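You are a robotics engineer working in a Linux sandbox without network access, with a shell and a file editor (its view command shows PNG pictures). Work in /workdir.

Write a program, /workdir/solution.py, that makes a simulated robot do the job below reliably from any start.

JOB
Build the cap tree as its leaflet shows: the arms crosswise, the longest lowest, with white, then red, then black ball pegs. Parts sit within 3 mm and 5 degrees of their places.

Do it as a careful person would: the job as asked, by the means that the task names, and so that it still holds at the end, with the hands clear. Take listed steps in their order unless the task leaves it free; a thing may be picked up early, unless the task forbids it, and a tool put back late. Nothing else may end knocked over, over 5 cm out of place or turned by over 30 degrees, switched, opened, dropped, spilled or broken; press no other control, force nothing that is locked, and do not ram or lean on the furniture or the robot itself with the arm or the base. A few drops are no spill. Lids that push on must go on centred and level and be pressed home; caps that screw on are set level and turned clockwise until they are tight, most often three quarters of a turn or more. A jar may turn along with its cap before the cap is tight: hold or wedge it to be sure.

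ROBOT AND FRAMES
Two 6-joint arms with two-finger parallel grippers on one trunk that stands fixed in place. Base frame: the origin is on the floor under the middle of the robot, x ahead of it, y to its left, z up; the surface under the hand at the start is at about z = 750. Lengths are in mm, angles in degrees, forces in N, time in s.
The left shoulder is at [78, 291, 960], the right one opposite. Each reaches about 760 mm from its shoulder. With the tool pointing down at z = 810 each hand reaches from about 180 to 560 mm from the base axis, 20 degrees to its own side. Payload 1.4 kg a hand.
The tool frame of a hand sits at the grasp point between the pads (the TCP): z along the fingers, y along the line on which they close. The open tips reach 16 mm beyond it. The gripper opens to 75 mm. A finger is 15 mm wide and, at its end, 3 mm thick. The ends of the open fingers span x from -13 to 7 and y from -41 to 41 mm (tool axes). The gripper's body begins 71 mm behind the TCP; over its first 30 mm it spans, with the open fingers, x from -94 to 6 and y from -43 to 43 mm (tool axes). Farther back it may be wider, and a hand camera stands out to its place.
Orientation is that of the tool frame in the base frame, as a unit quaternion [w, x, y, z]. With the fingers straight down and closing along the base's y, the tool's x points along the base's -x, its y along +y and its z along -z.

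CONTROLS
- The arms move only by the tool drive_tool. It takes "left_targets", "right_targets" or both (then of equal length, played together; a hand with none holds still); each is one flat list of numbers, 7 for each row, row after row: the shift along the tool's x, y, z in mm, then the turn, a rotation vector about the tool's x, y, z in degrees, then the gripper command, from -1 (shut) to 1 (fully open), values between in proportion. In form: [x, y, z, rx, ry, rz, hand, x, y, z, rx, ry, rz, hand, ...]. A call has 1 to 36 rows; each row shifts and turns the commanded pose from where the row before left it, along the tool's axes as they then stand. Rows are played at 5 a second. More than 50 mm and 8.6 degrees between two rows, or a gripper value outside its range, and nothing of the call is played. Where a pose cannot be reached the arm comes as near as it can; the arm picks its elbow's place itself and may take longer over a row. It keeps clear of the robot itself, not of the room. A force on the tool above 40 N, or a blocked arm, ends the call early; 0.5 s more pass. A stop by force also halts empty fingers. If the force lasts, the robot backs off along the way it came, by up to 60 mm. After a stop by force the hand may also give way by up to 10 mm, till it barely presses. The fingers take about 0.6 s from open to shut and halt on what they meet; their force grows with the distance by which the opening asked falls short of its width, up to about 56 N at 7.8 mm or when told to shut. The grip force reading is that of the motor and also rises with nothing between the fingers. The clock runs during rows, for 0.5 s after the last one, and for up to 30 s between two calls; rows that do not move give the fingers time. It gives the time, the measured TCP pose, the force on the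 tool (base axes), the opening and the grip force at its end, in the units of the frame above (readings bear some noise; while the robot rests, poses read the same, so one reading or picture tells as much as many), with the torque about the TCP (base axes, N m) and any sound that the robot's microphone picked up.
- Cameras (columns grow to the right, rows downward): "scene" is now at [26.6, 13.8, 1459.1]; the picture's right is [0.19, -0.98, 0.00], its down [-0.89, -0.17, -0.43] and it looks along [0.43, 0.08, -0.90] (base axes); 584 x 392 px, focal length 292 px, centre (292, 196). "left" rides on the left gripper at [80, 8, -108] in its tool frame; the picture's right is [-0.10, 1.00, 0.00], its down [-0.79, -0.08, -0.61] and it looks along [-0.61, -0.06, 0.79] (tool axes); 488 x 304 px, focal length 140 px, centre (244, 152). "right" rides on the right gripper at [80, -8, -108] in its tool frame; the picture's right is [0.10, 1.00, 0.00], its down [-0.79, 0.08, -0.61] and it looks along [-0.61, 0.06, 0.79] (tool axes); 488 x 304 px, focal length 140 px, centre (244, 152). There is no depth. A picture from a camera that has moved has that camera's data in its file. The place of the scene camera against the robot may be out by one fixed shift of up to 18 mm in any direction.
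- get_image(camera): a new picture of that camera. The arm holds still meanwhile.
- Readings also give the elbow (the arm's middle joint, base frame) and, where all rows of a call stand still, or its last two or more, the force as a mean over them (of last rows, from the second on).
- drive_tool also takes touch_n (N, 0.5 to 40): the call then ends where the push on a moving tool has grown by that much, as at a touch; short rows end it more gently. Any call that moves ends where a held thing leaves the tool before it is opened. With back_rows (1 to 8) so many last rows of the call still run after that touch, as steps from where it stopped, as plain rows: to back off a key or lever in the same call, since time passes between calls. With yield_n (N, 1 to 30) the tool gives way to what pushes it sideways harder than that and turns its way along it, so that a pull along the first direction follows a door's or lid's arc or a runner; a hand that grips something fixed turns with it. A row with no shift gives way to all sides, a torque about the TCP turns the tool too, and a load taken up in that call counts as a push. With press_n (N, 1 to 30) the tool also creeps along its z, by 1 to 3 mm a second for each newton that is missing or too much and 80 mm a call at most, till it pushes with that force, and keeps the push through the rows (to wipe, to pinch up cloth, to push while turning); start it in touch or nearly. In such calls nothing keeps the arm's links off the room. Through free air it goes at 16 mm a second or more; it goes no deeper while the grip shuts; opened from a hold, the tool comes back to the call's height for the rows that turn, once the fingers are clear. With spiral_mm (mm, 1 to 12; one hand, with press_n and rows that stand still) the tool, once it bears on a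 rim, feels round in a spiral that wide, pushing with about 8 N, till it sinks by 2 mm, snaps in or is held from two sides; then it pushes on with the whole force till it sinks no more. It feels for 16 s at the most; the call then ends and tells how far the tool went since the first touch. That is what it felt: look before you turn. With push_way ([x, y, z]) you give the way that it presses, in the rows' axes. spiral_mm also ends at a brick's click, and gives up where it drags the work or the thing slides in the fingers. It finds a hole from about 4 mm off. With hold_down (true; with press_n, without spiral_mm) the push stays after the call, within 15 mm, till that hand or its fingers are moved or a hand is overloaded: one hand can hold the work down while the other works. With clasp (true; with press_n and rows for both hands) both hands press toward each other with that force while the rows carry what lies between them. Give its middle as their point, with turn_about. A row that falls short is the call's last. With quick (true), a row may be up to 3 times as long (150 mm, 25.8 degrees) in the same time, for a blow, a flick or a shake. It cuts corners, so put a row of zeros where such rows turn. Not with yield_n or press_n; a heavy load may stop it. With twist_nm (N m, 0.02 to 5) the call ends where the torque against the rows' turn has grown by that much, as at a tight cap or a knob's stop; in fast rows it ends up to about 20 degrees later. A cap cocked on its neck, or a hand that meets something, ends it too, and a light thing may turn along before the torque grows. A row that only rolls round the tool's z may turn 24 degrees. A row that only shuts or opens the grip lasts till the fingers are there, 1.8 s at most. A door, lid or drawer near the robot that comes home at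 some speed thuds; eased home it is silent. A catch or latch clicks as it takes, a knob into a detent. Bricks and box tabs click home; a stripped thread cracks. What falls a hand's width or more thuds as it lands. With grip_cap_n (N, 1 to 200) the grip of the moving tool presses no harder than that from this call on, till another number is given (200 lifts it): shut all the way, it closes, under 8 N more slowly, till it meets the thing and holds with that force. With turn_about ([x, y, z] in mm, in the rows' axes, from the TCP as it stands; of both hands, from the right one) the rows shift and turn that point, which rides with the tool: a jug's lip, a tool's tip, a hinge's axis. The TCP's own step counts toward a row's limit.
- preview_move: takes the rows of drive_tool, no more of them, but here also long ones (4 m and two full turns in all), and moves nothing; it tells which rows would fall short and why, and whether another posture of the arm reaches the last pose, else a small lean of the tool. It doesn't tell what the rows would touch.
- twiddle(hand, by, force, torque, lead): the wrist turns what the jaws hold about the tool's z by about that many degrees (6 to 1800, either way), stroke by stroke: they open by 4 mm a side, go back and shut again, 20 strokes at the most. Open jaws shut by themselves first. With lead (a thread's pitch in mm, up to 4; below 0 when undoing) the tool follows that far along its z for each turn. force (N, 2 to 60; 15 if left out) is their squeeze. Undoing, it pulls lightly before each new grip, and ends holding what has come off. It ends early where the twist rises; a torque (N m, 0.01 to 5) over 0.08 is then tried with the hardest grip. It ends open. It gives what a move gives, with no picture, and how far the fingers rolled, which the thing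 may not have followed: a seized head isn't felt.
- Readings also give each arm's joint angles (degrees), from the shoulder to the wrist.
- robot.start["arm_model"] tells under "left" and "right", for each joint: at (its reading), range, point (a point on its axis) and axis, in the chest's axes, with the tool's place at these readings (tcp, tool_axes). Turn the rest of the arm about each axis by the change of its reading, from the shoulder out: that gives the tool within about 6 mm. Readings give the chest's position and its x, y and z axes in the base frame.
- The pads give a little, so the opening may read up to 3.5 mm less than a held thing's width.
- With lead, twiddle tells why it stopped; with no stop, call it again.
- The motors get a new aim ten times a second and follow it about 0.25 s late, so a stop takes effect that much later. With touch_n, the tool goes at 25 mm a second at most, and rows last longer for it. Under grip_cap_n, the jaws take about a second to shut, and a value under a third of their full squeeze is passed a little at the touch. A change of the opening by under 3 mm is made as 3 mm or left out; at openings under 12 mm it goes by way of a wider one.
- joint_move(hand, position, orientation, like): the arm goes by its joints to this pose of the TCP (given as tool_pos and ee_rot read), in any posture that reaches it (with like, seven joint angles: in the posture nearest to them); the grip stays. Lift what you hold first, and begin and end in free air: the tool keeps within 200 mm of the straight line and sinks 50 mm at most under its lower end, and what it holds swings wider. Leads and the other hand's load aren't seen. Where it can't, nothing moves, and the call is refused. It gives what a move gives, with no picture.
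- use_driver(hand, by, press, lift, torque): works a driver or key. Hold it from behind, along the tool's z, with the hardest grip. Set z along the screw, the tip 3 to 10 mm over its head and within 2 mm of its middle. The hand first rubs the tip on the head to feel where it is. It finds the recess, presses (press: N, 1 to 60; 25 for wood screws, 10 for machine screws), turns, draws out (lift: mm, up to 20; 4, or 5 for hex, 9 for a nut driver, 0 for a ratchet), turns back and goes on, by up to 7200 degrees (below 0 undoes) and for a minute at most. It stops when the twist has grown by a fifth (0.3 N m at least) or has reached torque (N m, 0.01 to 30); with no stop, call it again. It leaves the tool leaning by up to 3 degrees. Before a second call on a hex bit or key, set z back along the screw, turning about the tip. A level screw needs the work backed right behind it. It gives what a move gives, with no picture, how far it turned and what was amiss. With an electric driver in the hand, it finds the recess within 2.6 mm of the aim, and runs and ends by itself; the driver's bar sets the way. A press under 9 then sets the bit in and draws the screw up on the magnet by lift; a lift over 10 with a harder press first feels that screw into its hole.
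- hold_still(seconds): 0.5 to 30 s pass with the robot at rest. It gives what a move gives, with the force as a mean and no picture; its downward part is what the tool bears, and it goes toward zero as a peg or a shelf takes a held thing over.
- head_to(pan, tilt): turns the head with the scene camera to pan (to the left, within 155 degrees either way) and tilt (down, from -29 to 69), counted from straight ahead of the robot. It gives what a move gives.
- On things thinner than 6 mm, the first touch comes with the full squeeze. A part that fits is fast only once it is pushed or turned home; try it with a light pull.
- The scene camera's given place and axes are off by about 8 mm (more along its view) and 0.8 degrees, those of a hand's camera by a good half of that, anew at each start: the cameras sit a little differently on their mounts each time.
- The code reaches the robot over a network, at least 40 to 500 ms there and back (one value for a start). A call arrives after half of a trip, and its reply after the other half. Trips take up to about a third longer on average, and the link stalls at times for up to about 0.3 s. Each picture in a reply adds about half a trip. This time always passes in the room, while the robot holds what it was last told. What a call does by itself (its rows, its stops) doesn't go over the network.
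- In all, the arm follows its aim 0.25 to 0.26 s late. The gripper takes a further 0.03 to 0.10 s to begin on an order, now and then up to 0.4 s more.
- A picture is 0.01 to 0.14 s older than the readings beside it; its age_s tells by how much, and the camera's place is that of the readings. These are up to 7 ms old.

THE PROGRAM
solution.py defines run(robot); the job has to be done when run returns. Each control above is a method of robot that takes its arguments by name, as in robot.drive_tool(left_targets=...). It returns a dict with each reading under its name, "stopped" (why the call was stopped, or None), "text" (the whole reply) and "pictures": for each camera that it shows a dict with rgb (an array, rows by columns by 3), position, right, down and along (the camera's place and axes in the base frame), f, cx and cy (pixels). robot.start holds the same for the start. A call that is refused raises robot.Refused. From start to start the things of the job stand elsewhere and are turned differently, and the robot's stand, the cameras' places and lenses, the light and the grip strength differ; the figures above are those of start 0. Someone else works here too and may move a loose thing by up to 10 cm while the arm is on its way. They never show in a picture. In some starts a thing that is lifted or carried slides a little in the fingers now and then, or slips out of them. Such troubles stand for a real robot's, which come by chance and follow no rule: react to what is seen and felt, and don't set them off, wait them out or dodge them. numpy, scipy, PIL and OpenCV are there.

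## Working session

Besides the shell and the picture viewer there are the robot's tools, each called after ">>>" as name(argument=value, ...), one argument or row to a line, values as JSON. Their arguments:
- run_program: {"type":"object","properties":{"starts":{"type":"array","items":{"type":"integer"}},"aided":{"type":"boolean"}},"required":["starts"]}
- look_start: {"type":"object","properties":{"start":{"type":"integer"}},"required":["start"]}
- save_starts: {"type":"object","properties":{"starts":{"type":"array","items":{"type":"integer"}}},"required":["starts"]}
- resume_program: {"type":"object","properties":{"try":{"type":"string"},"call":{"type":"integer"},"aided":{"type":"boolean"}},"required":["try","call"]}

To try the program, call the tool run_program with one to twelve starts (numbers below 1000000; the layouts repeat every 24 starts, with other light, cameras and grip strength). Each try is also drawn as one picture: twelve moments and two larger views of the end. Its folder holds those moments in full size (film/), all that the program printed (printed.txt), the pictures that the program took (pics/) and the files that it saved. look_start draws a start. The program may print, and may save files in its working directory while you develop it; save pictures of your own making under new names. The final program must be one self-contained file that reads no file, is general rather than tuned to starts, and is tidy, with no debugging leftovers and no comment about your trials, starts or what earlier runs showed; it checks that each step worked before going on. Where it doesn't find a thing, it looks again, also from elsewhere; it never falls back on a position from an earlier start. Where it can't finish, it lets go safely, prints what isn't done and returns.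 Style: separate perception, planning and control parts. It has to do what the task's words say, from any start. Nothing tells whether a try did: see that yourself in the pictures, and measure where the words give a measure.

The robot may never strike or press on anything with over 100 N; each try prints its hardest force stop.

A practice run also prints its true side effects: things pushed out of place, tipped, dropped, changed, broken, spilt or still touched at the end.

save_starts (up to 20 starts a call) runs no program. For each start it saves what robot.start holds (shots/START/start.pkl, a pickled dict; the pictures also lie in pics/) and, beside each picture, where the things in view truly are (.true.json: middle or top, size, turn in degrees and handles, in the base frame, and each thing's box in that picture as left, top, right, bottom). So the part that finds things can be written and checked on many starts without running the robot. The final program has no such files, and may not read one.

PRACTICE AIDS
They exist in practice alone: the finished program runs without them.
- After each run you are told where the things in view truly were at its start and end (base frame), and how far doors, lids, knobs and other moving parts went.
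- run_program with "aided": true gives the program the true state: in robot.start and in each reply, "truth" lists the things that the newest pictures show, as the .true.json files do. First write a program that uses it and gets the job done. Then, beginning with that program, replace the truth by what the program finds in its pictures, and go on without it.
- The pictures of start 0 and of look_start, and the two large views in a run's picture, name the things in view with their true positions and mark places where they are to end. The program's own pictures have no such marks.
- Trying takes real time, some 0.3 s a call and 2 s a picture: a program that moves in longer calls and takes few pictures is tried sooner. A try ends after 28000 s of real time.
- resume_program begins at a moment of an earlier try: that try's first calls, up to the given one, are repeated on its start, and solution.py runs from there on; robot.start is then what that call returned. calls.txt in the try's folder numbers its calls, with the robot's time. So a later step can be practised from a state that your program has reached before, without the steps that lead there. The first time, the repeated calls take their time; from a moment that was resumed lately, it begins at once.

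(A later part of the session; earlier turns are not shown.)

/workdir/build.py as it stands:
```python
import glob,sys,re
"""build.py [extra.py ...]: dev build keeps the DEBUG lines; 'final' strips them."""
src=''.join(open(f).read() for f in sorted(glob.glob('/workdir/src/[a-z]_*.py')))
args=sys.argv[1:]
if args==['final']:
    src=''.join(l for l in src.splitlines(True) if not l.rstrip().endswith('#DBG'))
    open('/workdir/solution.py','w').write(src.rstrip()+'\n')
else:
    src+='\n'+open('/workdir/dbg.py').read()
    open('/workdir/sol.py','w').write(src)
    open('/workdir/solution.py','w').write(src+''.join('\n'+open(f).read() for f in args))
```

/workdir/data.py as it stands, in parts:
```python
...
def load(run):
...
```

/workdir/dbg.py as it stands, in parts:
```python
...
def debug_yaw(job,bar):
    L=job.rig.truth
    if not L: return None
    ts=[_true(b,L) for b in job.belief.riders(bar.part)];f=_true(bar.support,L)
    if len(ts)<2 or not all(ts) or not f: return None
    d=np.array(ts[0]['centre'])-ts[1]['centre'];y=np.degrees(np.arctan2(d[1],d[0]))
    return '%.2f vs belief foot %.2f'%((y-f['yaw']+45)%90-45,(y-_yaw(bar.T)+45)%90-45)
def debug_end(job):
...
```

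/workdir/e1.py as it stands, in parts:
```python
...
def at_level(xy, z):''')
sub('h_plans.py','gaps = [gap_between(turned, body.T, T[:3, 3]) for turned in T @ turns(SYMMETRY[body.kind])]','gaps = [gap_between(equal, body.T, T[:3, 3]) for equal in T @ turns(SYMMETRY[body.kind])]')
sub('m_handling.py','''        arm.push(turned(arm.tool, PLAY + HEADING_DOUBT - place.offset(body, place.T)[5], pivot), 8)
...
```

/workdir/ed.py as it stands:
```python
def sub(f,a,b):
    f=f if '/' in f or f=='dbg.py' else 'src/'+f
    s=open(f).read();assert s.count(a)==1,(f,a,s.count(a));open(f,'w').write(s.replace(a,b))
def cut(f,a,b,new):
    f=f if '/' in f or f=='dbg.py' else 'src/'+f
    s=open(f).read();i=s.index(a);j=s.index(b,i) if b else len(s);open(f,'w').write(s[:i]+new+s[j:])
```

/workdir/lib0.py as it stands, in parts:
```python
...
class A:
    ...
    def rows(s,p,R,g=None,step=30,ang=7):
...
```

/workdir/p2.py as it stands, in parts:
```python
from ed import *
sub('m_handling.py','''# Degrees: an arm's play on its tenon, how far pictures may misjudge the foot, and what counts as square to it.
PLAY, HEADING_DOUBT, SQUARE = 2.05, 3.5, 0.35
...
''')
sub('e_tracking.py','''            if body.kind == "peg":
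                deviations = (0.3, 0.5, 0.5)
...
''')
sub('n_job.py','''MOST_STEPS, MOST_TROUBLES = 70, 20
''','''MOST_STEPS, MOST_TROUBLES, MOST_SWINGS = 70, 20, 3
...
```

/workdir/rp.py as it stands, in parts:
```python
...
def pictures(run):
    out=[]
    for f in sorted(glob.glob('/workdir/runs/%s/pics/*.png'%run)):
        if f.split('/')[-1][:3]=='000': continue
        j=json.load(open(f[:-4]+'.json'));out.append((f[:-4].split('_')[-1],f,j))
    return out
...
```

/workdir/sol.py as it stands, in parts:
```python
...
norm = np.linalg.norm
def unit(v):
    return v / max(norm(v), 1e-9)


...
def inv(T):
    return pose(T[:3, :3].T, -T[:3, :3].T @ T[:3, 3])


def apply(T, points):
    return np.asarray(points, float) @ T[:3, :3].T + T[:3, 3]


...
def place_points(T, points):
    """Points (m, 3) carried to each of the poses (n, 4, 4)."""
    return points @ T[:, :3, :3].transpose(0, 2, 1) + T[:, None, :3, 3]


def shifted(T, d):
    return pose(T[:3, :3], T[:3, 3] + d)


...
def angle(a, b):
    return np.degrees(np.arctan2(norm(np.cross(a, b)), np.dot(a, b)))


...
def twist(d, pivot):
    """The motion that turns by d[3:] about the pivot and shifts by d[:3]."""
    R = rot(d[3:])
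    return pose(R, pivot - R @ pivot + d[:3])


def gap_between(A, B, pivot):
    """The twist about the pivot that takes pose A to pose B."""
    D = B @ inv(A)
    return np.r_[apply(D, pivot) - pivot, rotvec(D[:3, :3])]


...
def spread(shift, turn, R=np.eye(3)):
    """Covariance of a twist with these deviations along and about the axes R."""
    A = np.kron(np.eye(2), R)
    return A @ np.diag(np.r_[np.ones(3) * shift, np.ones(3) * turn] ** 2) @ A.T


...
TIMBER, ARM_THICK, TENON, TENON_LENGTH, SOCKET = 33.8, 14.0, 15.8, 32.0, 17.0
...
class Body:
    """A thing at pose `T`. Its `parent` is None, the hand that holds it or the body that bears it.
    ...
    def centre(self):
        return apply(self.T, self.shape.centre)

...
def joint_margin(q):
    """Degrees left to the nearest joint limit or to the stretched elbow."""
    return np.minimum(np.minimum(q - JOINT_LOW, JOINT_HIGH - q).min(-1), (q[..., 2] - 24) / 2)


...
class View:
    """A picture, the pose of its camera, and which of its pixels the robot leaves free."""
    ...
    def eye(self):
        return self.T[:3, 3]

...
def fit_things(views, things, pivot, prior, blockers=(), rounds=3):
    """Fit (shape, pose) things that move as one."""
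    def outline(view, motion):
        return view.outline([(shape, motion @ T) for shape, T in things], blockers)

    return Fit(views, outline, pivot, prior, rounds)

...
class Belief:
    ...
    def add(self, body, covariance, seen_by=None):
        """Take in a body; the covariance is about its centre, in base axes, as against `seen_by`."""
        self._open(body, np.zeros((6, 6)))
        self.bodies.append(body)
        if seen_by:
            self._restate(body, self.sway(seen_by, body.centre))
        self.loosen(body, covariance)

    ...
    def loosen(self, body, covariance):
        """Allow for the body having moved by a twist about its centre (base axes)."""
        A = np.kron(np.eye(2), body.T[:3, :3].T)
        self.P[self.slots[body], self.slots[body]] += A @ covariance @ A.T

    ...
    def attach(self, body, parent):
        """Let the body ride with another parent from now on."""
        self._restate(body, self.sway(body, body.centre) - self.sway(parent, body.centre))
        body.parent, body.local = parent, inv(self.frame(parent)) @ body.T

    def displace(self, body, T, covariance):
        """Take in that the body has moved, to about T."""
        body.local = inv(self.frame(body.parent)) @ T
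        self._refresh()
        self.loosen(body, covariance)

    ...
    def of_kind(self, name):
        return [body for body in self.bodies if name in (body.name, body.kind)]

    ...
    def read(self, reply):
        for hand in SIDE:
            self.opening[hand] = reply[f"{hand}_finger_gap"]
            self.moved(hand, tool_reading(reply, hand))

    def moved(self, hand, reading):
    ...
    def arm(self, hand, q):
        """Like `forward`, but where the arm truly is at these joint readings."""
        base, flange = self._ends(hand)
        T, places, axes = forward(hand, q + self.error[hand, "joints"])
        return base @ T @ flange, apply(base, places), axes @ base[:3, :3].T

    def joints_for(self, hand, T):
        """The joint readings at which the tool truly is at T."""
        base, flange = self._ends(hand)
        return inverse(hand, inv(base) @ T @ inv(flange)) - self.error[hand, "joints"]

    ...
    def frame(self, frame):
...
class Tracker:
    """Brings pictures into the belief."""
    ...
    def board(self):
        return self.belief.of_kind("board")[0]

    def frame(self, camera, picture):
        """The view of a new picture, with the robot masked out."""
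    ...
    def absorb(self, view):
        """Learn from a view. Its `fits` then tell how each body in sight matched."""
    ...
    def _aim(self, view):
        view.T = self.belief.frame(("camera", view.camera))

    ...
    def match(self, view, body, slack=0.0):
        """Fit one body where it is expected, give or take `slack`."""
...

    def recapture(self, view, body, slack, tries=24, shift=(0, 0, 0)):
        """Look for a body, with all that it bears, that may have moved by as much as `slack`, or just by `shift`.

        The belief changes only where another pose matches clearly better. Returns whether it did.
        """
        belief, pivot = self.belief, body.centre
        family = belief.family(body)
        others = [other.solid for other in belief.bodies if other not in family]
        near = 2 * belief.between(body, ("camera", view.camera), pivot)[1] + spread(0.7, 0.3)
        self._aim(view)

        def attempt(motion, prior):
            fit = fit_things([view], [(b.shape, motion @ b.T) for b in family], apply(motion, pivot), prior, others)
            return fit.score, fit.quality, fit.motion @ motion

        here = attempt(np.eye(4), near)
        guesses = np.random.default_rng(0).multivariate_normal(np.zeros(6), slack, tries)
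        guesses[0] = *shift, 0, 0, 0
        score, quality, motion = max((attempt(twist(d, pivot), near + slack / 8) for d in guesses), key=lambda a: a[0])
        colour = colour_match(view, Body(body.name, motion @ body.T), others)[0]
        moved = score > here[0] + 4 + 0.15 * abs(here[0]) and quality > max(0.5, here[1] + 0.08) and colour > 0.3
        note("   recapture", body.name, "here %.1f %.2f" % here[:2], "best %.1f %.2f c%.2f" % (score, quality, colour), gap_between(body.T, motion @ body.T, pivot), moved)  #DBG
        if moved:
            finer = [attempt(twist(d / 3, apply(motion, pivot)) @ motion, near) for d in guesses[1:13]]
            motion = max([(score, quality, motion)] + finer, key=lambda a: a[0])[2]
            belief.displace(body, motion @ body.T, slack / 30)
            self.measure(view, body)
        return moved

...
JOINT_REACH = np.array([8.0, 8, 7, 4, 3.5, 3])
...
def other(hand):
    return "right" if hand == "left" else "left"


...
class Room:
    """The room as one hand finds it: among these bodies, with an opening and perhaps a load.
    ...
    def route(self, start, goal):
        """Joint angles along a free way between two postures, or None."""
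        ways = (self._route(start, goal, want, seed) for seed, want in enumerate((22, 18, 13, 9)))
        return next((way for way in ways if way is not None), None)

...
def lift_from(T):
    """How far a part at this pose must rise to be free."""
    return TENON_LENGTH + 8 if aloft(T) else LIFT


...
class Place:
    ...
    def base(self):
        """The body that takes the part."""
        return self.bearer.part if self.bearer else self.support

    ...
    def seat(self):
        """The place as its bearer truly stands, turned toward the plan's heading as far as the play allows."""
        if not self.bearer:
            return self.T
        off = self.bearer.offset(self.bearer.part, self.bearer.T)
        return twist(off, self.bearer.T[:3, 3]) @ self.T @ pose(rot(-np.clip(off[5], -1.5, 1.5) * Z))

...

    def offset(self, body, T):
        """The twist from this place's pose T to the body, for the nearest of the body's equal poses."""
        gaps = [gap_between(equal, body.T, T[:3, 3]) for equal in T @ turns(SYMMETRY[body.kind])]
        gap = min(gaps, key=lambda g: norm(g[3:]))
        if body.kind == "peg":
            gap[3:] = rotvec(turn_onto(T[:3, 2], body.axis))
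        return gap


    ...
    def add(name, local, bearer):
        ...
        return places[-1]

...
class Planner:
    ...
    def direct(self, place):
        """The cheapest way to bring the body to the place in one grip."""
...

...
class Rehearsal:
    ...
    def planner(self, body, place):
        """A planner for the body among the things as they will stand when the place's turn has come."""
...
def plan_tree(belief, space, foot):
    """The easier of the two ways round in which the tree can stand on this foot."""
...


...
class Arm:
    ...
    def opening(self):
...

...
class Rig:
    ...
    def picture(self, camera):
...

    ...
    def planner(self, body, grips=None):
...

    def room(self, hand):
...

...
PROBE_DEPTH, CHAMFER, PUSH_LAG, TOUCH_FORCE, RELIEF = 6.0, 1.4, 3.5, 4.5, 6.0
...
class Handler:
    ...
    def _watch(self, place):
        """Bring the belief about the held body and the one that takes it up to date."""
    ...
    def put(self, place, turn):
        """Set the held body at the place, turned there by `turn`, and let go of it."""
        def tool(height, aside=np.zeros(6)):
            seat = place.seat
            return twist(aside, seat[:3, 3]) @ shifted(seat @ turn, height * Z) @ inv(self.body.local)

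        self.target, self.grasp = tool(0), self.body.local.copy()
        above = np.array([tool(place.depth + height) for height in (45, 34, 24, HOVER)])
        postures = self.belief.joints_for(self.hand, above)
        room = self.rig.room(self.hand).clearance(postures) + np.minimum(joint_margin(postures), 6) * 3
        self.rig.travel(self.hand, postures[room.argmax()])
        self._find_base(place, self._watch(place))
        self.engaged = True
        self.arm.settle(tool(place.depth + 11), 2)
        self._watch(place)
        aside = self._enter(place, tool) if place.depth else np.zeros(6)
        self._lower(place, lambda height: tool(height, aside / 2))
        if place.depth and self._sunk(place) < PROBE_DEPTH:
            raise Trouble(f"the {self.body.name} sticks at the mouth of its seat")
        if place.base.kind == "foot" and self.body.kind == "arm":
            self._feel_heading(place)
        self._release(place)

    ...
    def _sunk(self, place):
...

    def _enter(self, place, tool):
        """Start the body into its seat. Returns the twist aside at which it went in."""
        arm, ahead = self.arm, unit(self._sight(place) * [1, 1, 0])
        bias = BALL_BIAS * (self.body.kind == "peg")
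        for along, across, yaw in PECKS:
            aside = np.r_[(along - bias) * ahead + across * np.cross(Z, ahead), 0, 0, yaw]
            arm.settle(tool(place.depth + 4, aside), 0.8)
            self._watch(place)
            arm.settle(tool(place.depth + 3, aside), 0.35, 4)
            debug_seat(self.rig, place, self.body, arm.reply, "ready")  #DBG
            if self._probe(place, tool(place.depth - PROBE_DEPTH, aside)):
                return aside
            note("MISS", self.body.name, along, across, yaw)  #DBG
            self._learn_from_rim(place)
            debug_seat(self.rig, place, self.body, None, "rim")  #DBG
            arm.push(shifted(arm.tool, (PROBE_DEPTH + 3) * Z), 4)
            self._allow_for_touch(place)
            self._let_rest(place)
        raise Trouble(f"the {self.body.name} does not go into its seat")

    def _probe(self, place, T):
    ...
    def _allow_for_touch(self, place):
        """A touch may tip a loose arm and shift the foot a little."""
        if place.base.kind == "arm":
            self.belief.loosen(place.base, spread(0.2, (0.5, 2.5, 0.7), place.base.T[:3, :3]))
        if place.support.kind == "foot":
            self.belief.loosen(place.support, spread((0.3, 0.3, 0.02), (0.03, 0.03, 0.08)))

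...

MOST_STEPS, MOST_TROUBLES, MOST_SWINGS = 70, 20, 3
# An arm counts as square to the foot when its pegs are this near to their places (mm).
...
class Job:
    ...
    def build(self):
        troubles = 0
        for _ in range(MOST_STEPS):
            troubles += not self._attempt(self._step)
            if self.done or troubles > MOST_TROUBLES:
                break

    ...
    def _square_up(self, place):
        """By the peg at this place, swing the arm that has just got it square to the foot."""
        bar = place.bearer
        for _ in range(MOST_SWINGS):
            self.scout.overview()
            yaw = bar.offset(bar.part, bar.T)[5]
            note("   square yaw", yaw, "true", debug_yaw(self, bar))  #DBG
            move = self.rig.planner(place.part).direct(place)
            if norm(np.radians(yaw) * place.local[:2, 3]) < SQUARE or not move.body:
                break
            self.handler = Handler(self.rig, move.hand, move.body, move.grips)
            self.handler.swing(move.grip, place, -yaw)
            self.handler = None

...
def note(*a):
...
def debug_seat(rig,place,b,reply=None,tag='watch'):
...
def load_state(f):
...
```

View /workdir/m.png

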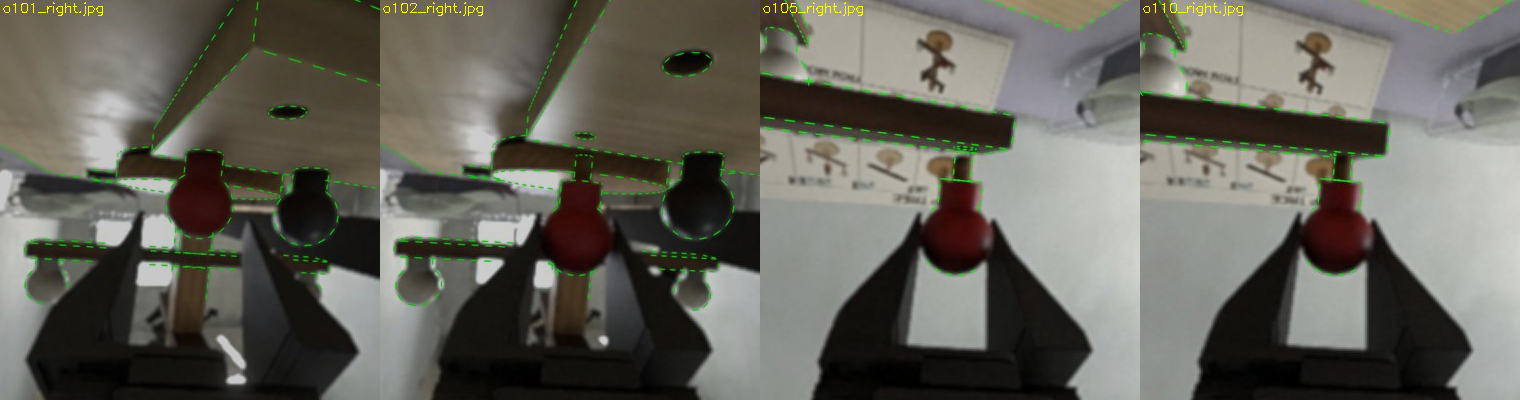

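```bash
cd /workdir && cat > p3.py <<'EOF'
from ed import *
sub('e_tracking.py','''    def recapture(self, view, body, slack''','''    def prefer(self, view, body, T):
        """Take the body to be at about T, if it matches there better than where it is believed to be."""
        others, near = [other.solid for other in self.belief.bodies if other is not body], spread(0.7, 1)
        self._aim(view)
        here, there = (fit_things([view], [(body.shape, P)], body.centre, near, others) for P in (body.T, T))
        note("   prefer %.1f %.2f / %.1f %.2f" % (here.score, here.quality, there.score, there.quality), gap_between(body.T, there.motion @ T, body.centre))  #DBG
        if there.score > here.score:
            self.belief.displace(body, there.motion @ T, near / 4)

    def recapture(self, view, body, slack''')
sub('m_handling.py','''        self._allow_for_touch(place)
        self._watch(place)
        return self._sunk(place) > PROBE_DEPTH * (0.5 if arm.upthrust < resistance else 0.75)
''','''        self._watch_touch(place)
        return self._sunk(place) > PROBE_DEPTH * (0.5 if arm.upthrust < resistance else 0.75)

    def _watch_touch(self, place):
        """See how far the body has gone in. A peg that has missed its hole has tipped the loose arm down instead."""
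        tipped = place.tipped(self._sunk(place)) if place.base.kind == "arm" else None
        self._allow_for_touch(place)
        view = self._watch(place)
        if tipped is not None:
            self.tracker.prefer(view, place.base, tipped)
            debug_seat(self.rig, place, self.body, None, "touch")  #DBG
''')
sub('m_handling.py','''        if place.depth and self._sunk(place) < PROBE_DEPTH:
''','''        if place.base.kind == "arm":
            self._watch_touch(place)
        if place.depth and self._sunk(place) < PROBE_DEPTH:
''')
sub('h_plans.py','''    def offset(self, body, T):
''','''    def tipped(self, dip):
        """The pose of the arm that bears this place, if the place is pressed down by `dip`."""
        T = self.base.T
        spoke = (self.seat[:3, 3] - T[:3, 3]) * [1, 1, 0]
        tilt = np.degrees(dip / (norm(spoke) - TIMBER / 2)) * np.cross(Z, unit(spoke))
        return twist(np.r_[0, 0, 0, tilt], T[:3, 3] + TIMBER / 2 * unit(spoke)) @ T

    def offset(self, body, T):
''')
EOF
python3 p3.py && python3 build.py && cat rp.py | head -20; cat > t42.py <<'EOF'
from rp import *
import sol
run='runs/027_start23'
P=pictures('027_start23') if False else sorted(glob.glob('/workdir/'+run+'/pics/*.png'),key=lambda f:int(os.path.basename(f).split('_')[0]))
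for n,off in ((154,(.2,.5,8.8)),(156,(-1.2,-1.6,6.9)),(158,(-.2,-3.9,6.8)),(157,(-1.4,-2.6,16.8))):
    B,C,S,places=load_state(run+'/statet159.pkl');tr=Tracker(B);tr.finger_fits=dict(left=9,right=9)
    pl=[p for p in places if p.name=='black peg' and p.T[1,3]<50][0]
    c,p=picture(P[n-1]);v=View(c,p);B.moved(c,v.T@inv(B.mount[c]));B.opening[c]=36
    peg=Body('black peg',shifted(pl.seat,np.array(off)));B.add(peg,spread(1,1),c);B.attach(peg,c)
    tr.board_tone={'scene':np.array([4.5,.2,-.3])}
    dip=13-off[2] if off[2]<13 else 6;tip=pl.tipped(dip)
    B.loosen(pl.base,spread(0.2,(0.5,2.5,0.7),pl.base.T[:3,:3]))
    v=tr.absorb(tr.frame(c,p));print(n,c,'after look bt %.1f'%angle(pl.base.axis,Z),'sunk %.1f'%(13-pl.offset(peg,pl.seat)[2]),end=' ')
    sol.note=print
    tr.prefer(v,pl.base,tip);print('   -> bt %.1f sunk %.1f'%(angle(pl.base.axis,Z),13-pl.offset(peg,pl.seat)[2]))
EOF
export OMP_NUM_THREADS=1; python3 t42.py
```

```text
"""replay helpers: pictures of a run with the belief of a saved state"""
from sol import *
import json,glob,pickle
from PIL import Image
def pictures(run):
    out=[]
    for f in sorted(glob.glob('/workdir/runs/%s/pics/*.png'%run)):
        if f.split('/')[-1][:3]=='000': continue
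        j=json.load(open(f[:-4]+'.json'));out.append((f[:-4].split('_')[-1],f,j))
    return out
def picture(entry):
    c,f,j=entry
    return c,dict(j,rgb=np.array(Image.open(f))[...,:3])
def replay(run,state,numbers,keep=lambda b:True):
    B,C,S,places=load_state('/workdir/runs/%s/state%s.pkl'%(run,state));tr=Tracker(B);tr.finger_fits=dict.fromkeys(SIDE,9);P=pictures(run);views=[]
    for b in B.bodies[::-1]:
        if not keep(b): B.forget(b)
    for n in numbers:
        c,p=picture(P[n])
        for h in SIDE:Traceback (most recent call last):
  File "/workdir/t42.py", line 4, in <module>
    P=pictures('027_start23') if False else sorted(glob.glob('/workdir/'+run+'/pics/*.png'),key=lambda f:int(os.path.basename(f).split('_')[0]))
                                            ~~~~~~^^^^^^^^^^^^^^^^^^^^^^^^^^^^^^^^^^^^^^^^^^^^^^^^^^^^^^^^^^^^^^^^^^^^^^^^^^^^^^^^^^^^^^^^^^^^^^
  File "/workdir/t42.py", line 4, in <lambda>
    P=pictures('027_start23') if False else sorted(glob.glob('/workdir/'+run+'/pics/*.png'),key=lambda f:int(os.path.basename(f).split('_')[0]))
                                                                                                             ^^
NameError: name 'os' is not defined. Did you forget to import 'os'?
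```

```bash
cd /workdir && export OMP_NUM_THREADS=1; sed -i "s/^P=pictures.*/P=pictures('027_start23')/; s/tr.board_tone=.*/tr.board_tone={'scene':np.array([4.5,.2,-.3])}/" t42.py && python3 t42.py
```

```text
154 right after look bt 0.7 sunk 3.6    prefer 23.8 0.76 / 19.1 0.74 [ 0.2 -0.1  1.5  1.   0.1 -0.2]
   -> bt 0.7 sunk 3.6
156 right after look bt 0.7 sunk 5.3    prefer 25.4 0.80 / 7.1 0.56 [-0.4 -1.   1.5  4.4 -1.1 -1.4]
   -> bt 0.7 sunk 5.3
158 right after look bt 0.3 sunk 5.6    prefer 22.8 0.79 / 6.0 0.51 [-0.3 -0.3  1.7  4.9 -2.2 -0.5]
   -> bt 0.3 sunk 5.6
157 right after look bt 3.9 sunk -9.9    prefer 24.5 0.74 / 23.6 0.72 [ 0.  -0.8  1.5  0.8 -0.1 -0.1]
   -> bt 3.9 sunk -9.9
```

```bash
cd /workdir && export OMP_NUM_THREADS=1; sed -i "s/P\[n-1\]/P[n]/" t42.py && python3 t42.py
```

```text
154 right after look bt 3.5 sunk -1.6    prefer 29.0 0.81 / 27.4 0.79 [-0.1 -0.5  0.7  0.4  0.  -0. ]
   -> bt 3.5 sunk -1.6
156 right after look bt 3.9 sunk -0.0    prefer 23.5 0.76 / 23.2 0.74 [-0.  -0.8  1.5  0.8 -0.2 -0.1]
   -> bt 3.9 sunk -0.0
158 right after look bt 5.6 sunk -2.6    prefer 21.6 0.76 / 20.1 0.75 [-0.2 -1.1  1.1  0.6  0.2 -0.1]
   -> bt 5.6 sunk -2.6
157 right after look bt 0.3 sunk -4.6    prefer 24.9 0.79 / 5.4 0.50 [-0.5 -1.2  1.7  4.7 -1.1 -0.9]
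   -> bt 0.3 sunk -4.6
```

```bash
cd /workdir && cat > t43.py <<'EOF'
"""routes with loads for the planned direct moves: cache the problems"""
from sol import *
import sys,pickle,glob
out=[]
for d in sys.argv[2:]:
    B,C,S,_=load_state(d+'/states1.pkl')
    if len(B.bodies)<14: continue
    R=plan_tree(B,S,B.of_kind('foot')[0])
    for p in R.places:
        b=R.parts[p];pl=R.planner(b,p);m=pl.direct(p)
        if not m.body or m.cost>7: continue
        a=B.joints_for(m.hand,shifted(b.T@m.grip,lift_from(b.T)*Z));z=B.joints_for(m.hand,shifted(p.T@m.turn@m.grip,(p.depth+34)*Z))
        if joint_margin(z)<2: z=B.joints_for(m.hand,shifted(p.T@m.turn@m.grip,(p.depth+14)*Z))
        out.append((d,b.name,m.hand,a,z,m.grips.opening-18,inv(m.grip),[(o.name,o.T) for o in pl.others]))
pickle.dump(out,open(sys.argv[1],'wb'))
EOF
cat > t44.py <<'EOF'
from sol import *
import sol,sys,pickle,time
Q=sum((pickle.load(open(f,'rb')) for f in ('q1.pkl','q2.pkl')),[]);last=None;rows=[];t=time.time()
for d,name,hand,a,z,op,held,others in Q:
    if name.split()[-1] not in sys.argv[1].split(','): continue
    if d!=last: B,C,S,_=load_state(d+'/states1.pkl');last=d
    b=Body(name,np.eye(4));room=Room(B,S,[Body(n,T) for n,T in others],hand,op,(b.shape,held));w=room.route(a,z)
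    if w is None: print('no way',d,name);continue
    T=B.arm(hand,w)[0];c=apply(inv(room.board.T),place_points(T@held,b.shape.centre[None])[:,0]);e=c[:,0]+225;h=c[:,2]-42
    p=np.arccos(np.clip(e/(70+.6*np.maximum(h,0)),-1,1))/np.pi;p[e<0]=1;s=norm(np.diff(w,axis=0)*JOINT_REACH,axis=1);p=(p[1:]+p[:-1])/2
    rows.append((s.sum(),p@s,(h[1:]@s)/s.sum(),s.sum()/norm((a-z)*JOINT_REACH)>1.01,e.min()-min(e[0],e[-1]),h.max()-max(h[0],h[-1])))
r=np.array(rows,float)
for k,lab in ((r[:,3]==0,'straight'),(r[:,3]==1,'roadmap'),(r[:,3]>=0,'all')):
    print(lab,k.sum(),'len %.0f exposed len %.0f share %.2f mean h %.0f  bulge to edge %.0f above ends %.0f'%(r[k,0].mean(),r[k,1].mean(),(r[k,1]/r[k,0]).mean(),r[k,2].mean(),r[k,4].mean(),r[k,5].mean()))
print('time %.0f'%(time.time()-t))
EOF
export OMP_NUM_THREADS=1; (python3 t43.py q1.pkl runs/023_* > o1.txt 2>&1 &  python3 t43.py q2.pkl runs/021_* > o2.txt 2>&1; wait); cat o1.txt o2.txt; python3 t44.py peg,top
```

```text
straight 0 len nan exposed len nan share nan mean h nan  bulge to edge nan above ends nan
roadmap 129 len 685 exposed len 64 share 0.09 mean h 198  bulge to edge -9 above ends 45
all 129 len 685 exposed len 64 share 0.09 mean h 198  bulge to edge -9 above ends 45
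time 27/workdir/t44.py:14: RuntimeWarning: Mean of empty slice.
  print(lab,k.sum(),'len %.0f exposed len %.0f share %.2f mean h %.0f  bulge to edge %.0f above ends %.0f'%(r[k,0].mean(),r[k,1].mean(),(r[k,1]/r[k,0]).mean(),r[k,2].mean(),r[k,4].mean(),r[k,5].mean()))
numpy/_core/_methods.py:144: RuntimeWarning: invalid value encountered in scalar divide
  ret = ret.dtype.type(ret / rcount)
```

```bash
cd /workdir && cat > t45.py <<'EOF'
from sol import *
import glob,re,os
for d in sorted(glob.glob('runs/01[6-9]_*')+glob.glob('runs/02*')):
    L=open(d+'/log.txt').read().splitlines();n=0
    for i,l in enumerate(L):
        if l.startswith('look'): n=int(l.split()[1])
        if l.startswith('MOVE'): hand='left' if ' left ' in l else 'right'
        m=re.match('TROUBLE the (.*) slipped out',l)
        if m and m[1].split()[-1]!='arm' and os.path.exists(d+'/statet%d.pkl'%n):
            B=load_state(d+'/statet%d.pkl'%n)[0];p=B.frame(hand)[:3,3];bd=B.of_kind('board')[0]
            nxt=[x for x in L[i:i+200] if 'take in' in x and m[1] in x][:1]
            print(d[5:],m[1],'hand at',p.round(),'edge x %.0f'%(bd.T[0,3]-225),'found',re.search(r'\[.*?\]',nxt[0])[0] if nxt else None)
EOF
export OMP_NUM_THREADS=1; python3 t45.py; grep -n "^MOVE red peg" -A14 runs/027_start48/log.txt | grep "MOVE\|play.* [0-9][0-9] " | tail -12 | cut -c1-170
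```

```text
666:MOVE red peg [391.1 -41.7 801.8] right cost 4.4 direct griptilt 59 op 55 z [-21.  83. -51.] [ 81.  31. -50.]
668-play right 28 {} lag [ 0.6  0.2 -0.8  0.5 -0.1 -0. ] F [-0.1  0.2  1.1] gap 55.40 False
1002:MOVE red peg [ 340.7  200.9 1025.1] right cost 5.7 stop [ 283.6 -287.1  756.2] t72 griptilt 65 op 55 z [ 86.  28. -42.] [-10.   9. -99.]
1003-play right 36 {} lag [ 1.6 -1.1  1.1 -0.1  0.  -0.1] F [1.  1.5 0.2] gap 36.80 False
1004-play right 12 {} lag [ 1.  -1.1  1.8  0.4  0.4  0.2] F [ 0.7 -0.3  0.6] gap 36.80 False
1026:MOVE red peg [ 188.2 -100.9  791.8] left cost 11.3 stop [368.8 356.1 764. ] t73 griptilt 20 op 55 z [-34.   1. -94.] [ 57. -56. -60.]
1028-play right 17 {} lag [ 1.7 -0.5  3.3  0.1  0.1  0.1] F [ 0.4  1.3 -1.7] gap 55.70 False
1029-play left 32 {} lag [ 0.5 -0.6  1.1  0.2 -0.4  0.1] F [-1.9  3.   0.2] gap 55.10 False
1070:MOVE red peg [341.5 383.5 776.9] left cost 0.6 direct griptilt 40 op 55 z [ 39. -39. -84.] [ 60.  23. -77.]
1072-play left 36 {} lag [ 1.1 -0.3 -0.2 -0.2 -0.1 -0.1] F [-1.   1.1  0.1] gap 56.00 FalseTraceback (most recent call last):
  File "/workdir/t45.py", line 10, in <module>
    B=load_state(d+'/statet%d.pkl'%n)[0];p=B.frame(hand)[:3,3];bd=B.of_kind('board')[0]
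      ~~~~~~~~~~^^^^^^^^^^^^^^^^^^^^^
  File "/workdir/sol.py", line 2981, in load_state
    C=Clutter();C.field=np.float64(d['field']);C.boxes=d['boxes'];trim(C);S=Space();S.set_clutter(C);places=[]
                                                       ~^^^^^^^^^
KeyError: 'boxes'
```

```bash
cd /workdir && export OMP_NUM_THREADS=1; sed -i "s/C.boxes=d\['boxes'\]/C.boxes=d.get('boxes',[])/" dbg.py && python3 build.py && python3 t45.py
```

```text
016_start7 top hand at [402. 279. 846.] edge x 284 found [660.  -92.6 780.7]Traceback (most recent call last):
  File "/workdir/t45.py", line 4, in <module>
    L=open(d+'/log.txt').read().splitlines();n=0
      ~~~~^^^^^^^^^^^^^^
FileNotFoundError: [Errno 2] No such file or directory: 'runs/018_start29/log.txt'
```

```bash
cd /workdir && export OMP_NUM_THREADS=1; sed -i "s/for d in sorted(glob.glob('runs\/01\[6-9\]_\*')+glob.glob('runs\/02\*')):/for d in sorted(os.path.dirname(f) for f in glob.glob('runs\/02*\/log.txt')):/" t45.py && python3 t45.py
```

```text
020_start2 top hand at [ 606.  -94. 1007.] edge x 241 found [ 606.5 -151.5  773.3]
021_start23 block hand at [281. 195. 853.] edge x 187 found [293.7 313.2 774.2]
027_start23 black peg hand at [487. -95. 921.] edge x 187 found [ 545.6 -217.7  777.2]
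027_start48 block hand at [474.  27. 904.] edge x 146 found [463.1  38.  799.9]
027_start48 red peg hand at [ 333.  280. 1061.] edge x 146 found None
027_start49 white peg hand at [393.  -2. 890.] edge x 284 found None
```

```bash
cd /workdir && for d in runs/027_*; do echo -n "${d:9}: "; grep -h "FEEL\|square yaw\|TRUE yaw" $d/log.txt | sed 's/   square yaw/ sq/; s/ vs belief foot /~/; s/ true / t/; s/\[.*\] t/t/; s/tilt.*foot/foot/' | cut -c1-60 | tr '\n' ';' ; echo; done
```

```text
start18:    FEEL play 1.78 t[96.0, -85.0]; sq 0.65 t1.17~1.08; sq 0.37 t0.98~0.81; sq 0.28 t0.04~0.58; sq -1.63 t-1.91~-1.29; sq -0.78 t-0.90~-0.20;TRUE yaw 1.0/1.3 0.3/0.5 -0.9/-0.8 foot -0.7;
start23:    FEEL play 2.06 t[-16.0, -108.0]; sq 0.44 t0.47~2.01; sq -0.38 t-0.22~1.04;TRUE yaw 0.5/0.1 0.3/-0.0 foot -1.1;
start29:    FEEL play 1.69 t[93.0, 1.0]; sq 0.43 t0.38~0.96; sq 0.21 t0.03~0.44; sq 0.95 t1.11~1.31;TRUE yaw 0.4/0.5 0.5/0.1 1.1/1.0 foot -0.1;
start48:    FEEL play 1.90 t[95.0, 3.0]; sq -0.08 t-0.00~-0.47;TRUE yaw -0.0/-0.5 foot 0.8;
start49:    FEEL play 1.66 t[-70.0, 19.0];TRUE yaw foot 0.4;
start50:    FEEL play 1.92 t[-66.0, -67.0]; sq -0.68 t-0.10~-1.48; sq 0.03 t0.69~-0.74; sq 0.47 t1.11~0.01; sq 0.85 t1.04~-0.09;TRUE yaw 0.7/0.1 1.1/0.5 1.0/0.8 foot 1.1;
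start52:    FEEL play 2.21 t[101.0, -81.0]; sq -0.43 t-0.20~-0.42; sq -1.61 t-1.66~-1.95; sq -0.68 t-0.38~-0.84; sq -0.74 t-1.03~-1.34;TRUE yaw -0.2/-0.4 -1.4/-1.1 -1.0/-0.8 foot 0.3;
start62:    FEEL play 1.47 t[117.0, 26.0]; sq 0.01 t0.10~0.46; sq 1.20 t1.03~1.24; sq 0.20 t0.13~0.34; sq -0.07 t-0.43~-0.14;TRUE yaw 0.1/0.1 0.1/0.1 -0.4/0.0 foot -0.3;
```

```bash
cd /workdir && cat > p4.py <<'EOF'
from ed import *
sub('n_job.py','MOST_STEPS, MOST_TROUBLES, MOST_SWINGS = 70, 20, 3','MOST_STEPS, MOST_TROUBLES, MOST_SEARCHES, MOST_SWINGS = 70, 20, 8, 3')
sub('n_job.py','if self.done or troubles > MOST_TROUBLES:','if self.done or troubles > MOST_TROUBLES or self.scout.vain >= MOST_SEARCHES:')
EOF
python3 p4.py && python3 build.py && python3 lint.py sol.py; sed -n '/def put(self, place, turn)/,/def _find_base/p' src/m_handling.py
```

```text
attr? room.min 1640
attr? room.argmax 2554
attr? (share * place).sum 668
    def put(self, place, turn):
        """Set the held body at the place, turned there by `turn`, and let go of it."""
        def tool(height, aside=np.zeros(6)):
            seat = place.seat
            return twist(aside, seat[:3, 3]) @ shifted(seat @ turn, height * Z) @ inv(self.body.local)

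        self.target, self.grasp = tool(0), self.body.local.copy()
        above = np.array([tool(place.depth + height) for height in (45, 34, 24, HOVER)])
        postures = self.belief.joints_for(self.hand, above)
        room = self.rig.room(self.hand).clearance(postures) + np.minimum(joint_margin(postures), 6) * 3
        self.rig.travel(self.hand, postures[room.argmax()])
        self._find_base(place, self._watch(place))
        self.engaged = True
        self.arm.settle(tool(place.depth + 11), 2)
        self._watch(place)
        aside = self._enter(place, tool) if place.depth else np.zeros(6)
        self._lower(place, lambda height: tool(height, aside / 2))
        if place.base.kind == "arm":
            self._watch_touch(place)
        if place.depth and self._sunk(place) < PROBE_DEPTH:
            raise Trouble(f"the {self.body.name} sticks at the mouth of its seat")
        if place.base.kind == "foot" and self.body.kind == "arm":
            self._feel_heading(place)
        self._release(place)

    def _find_base(self, place, view):
```

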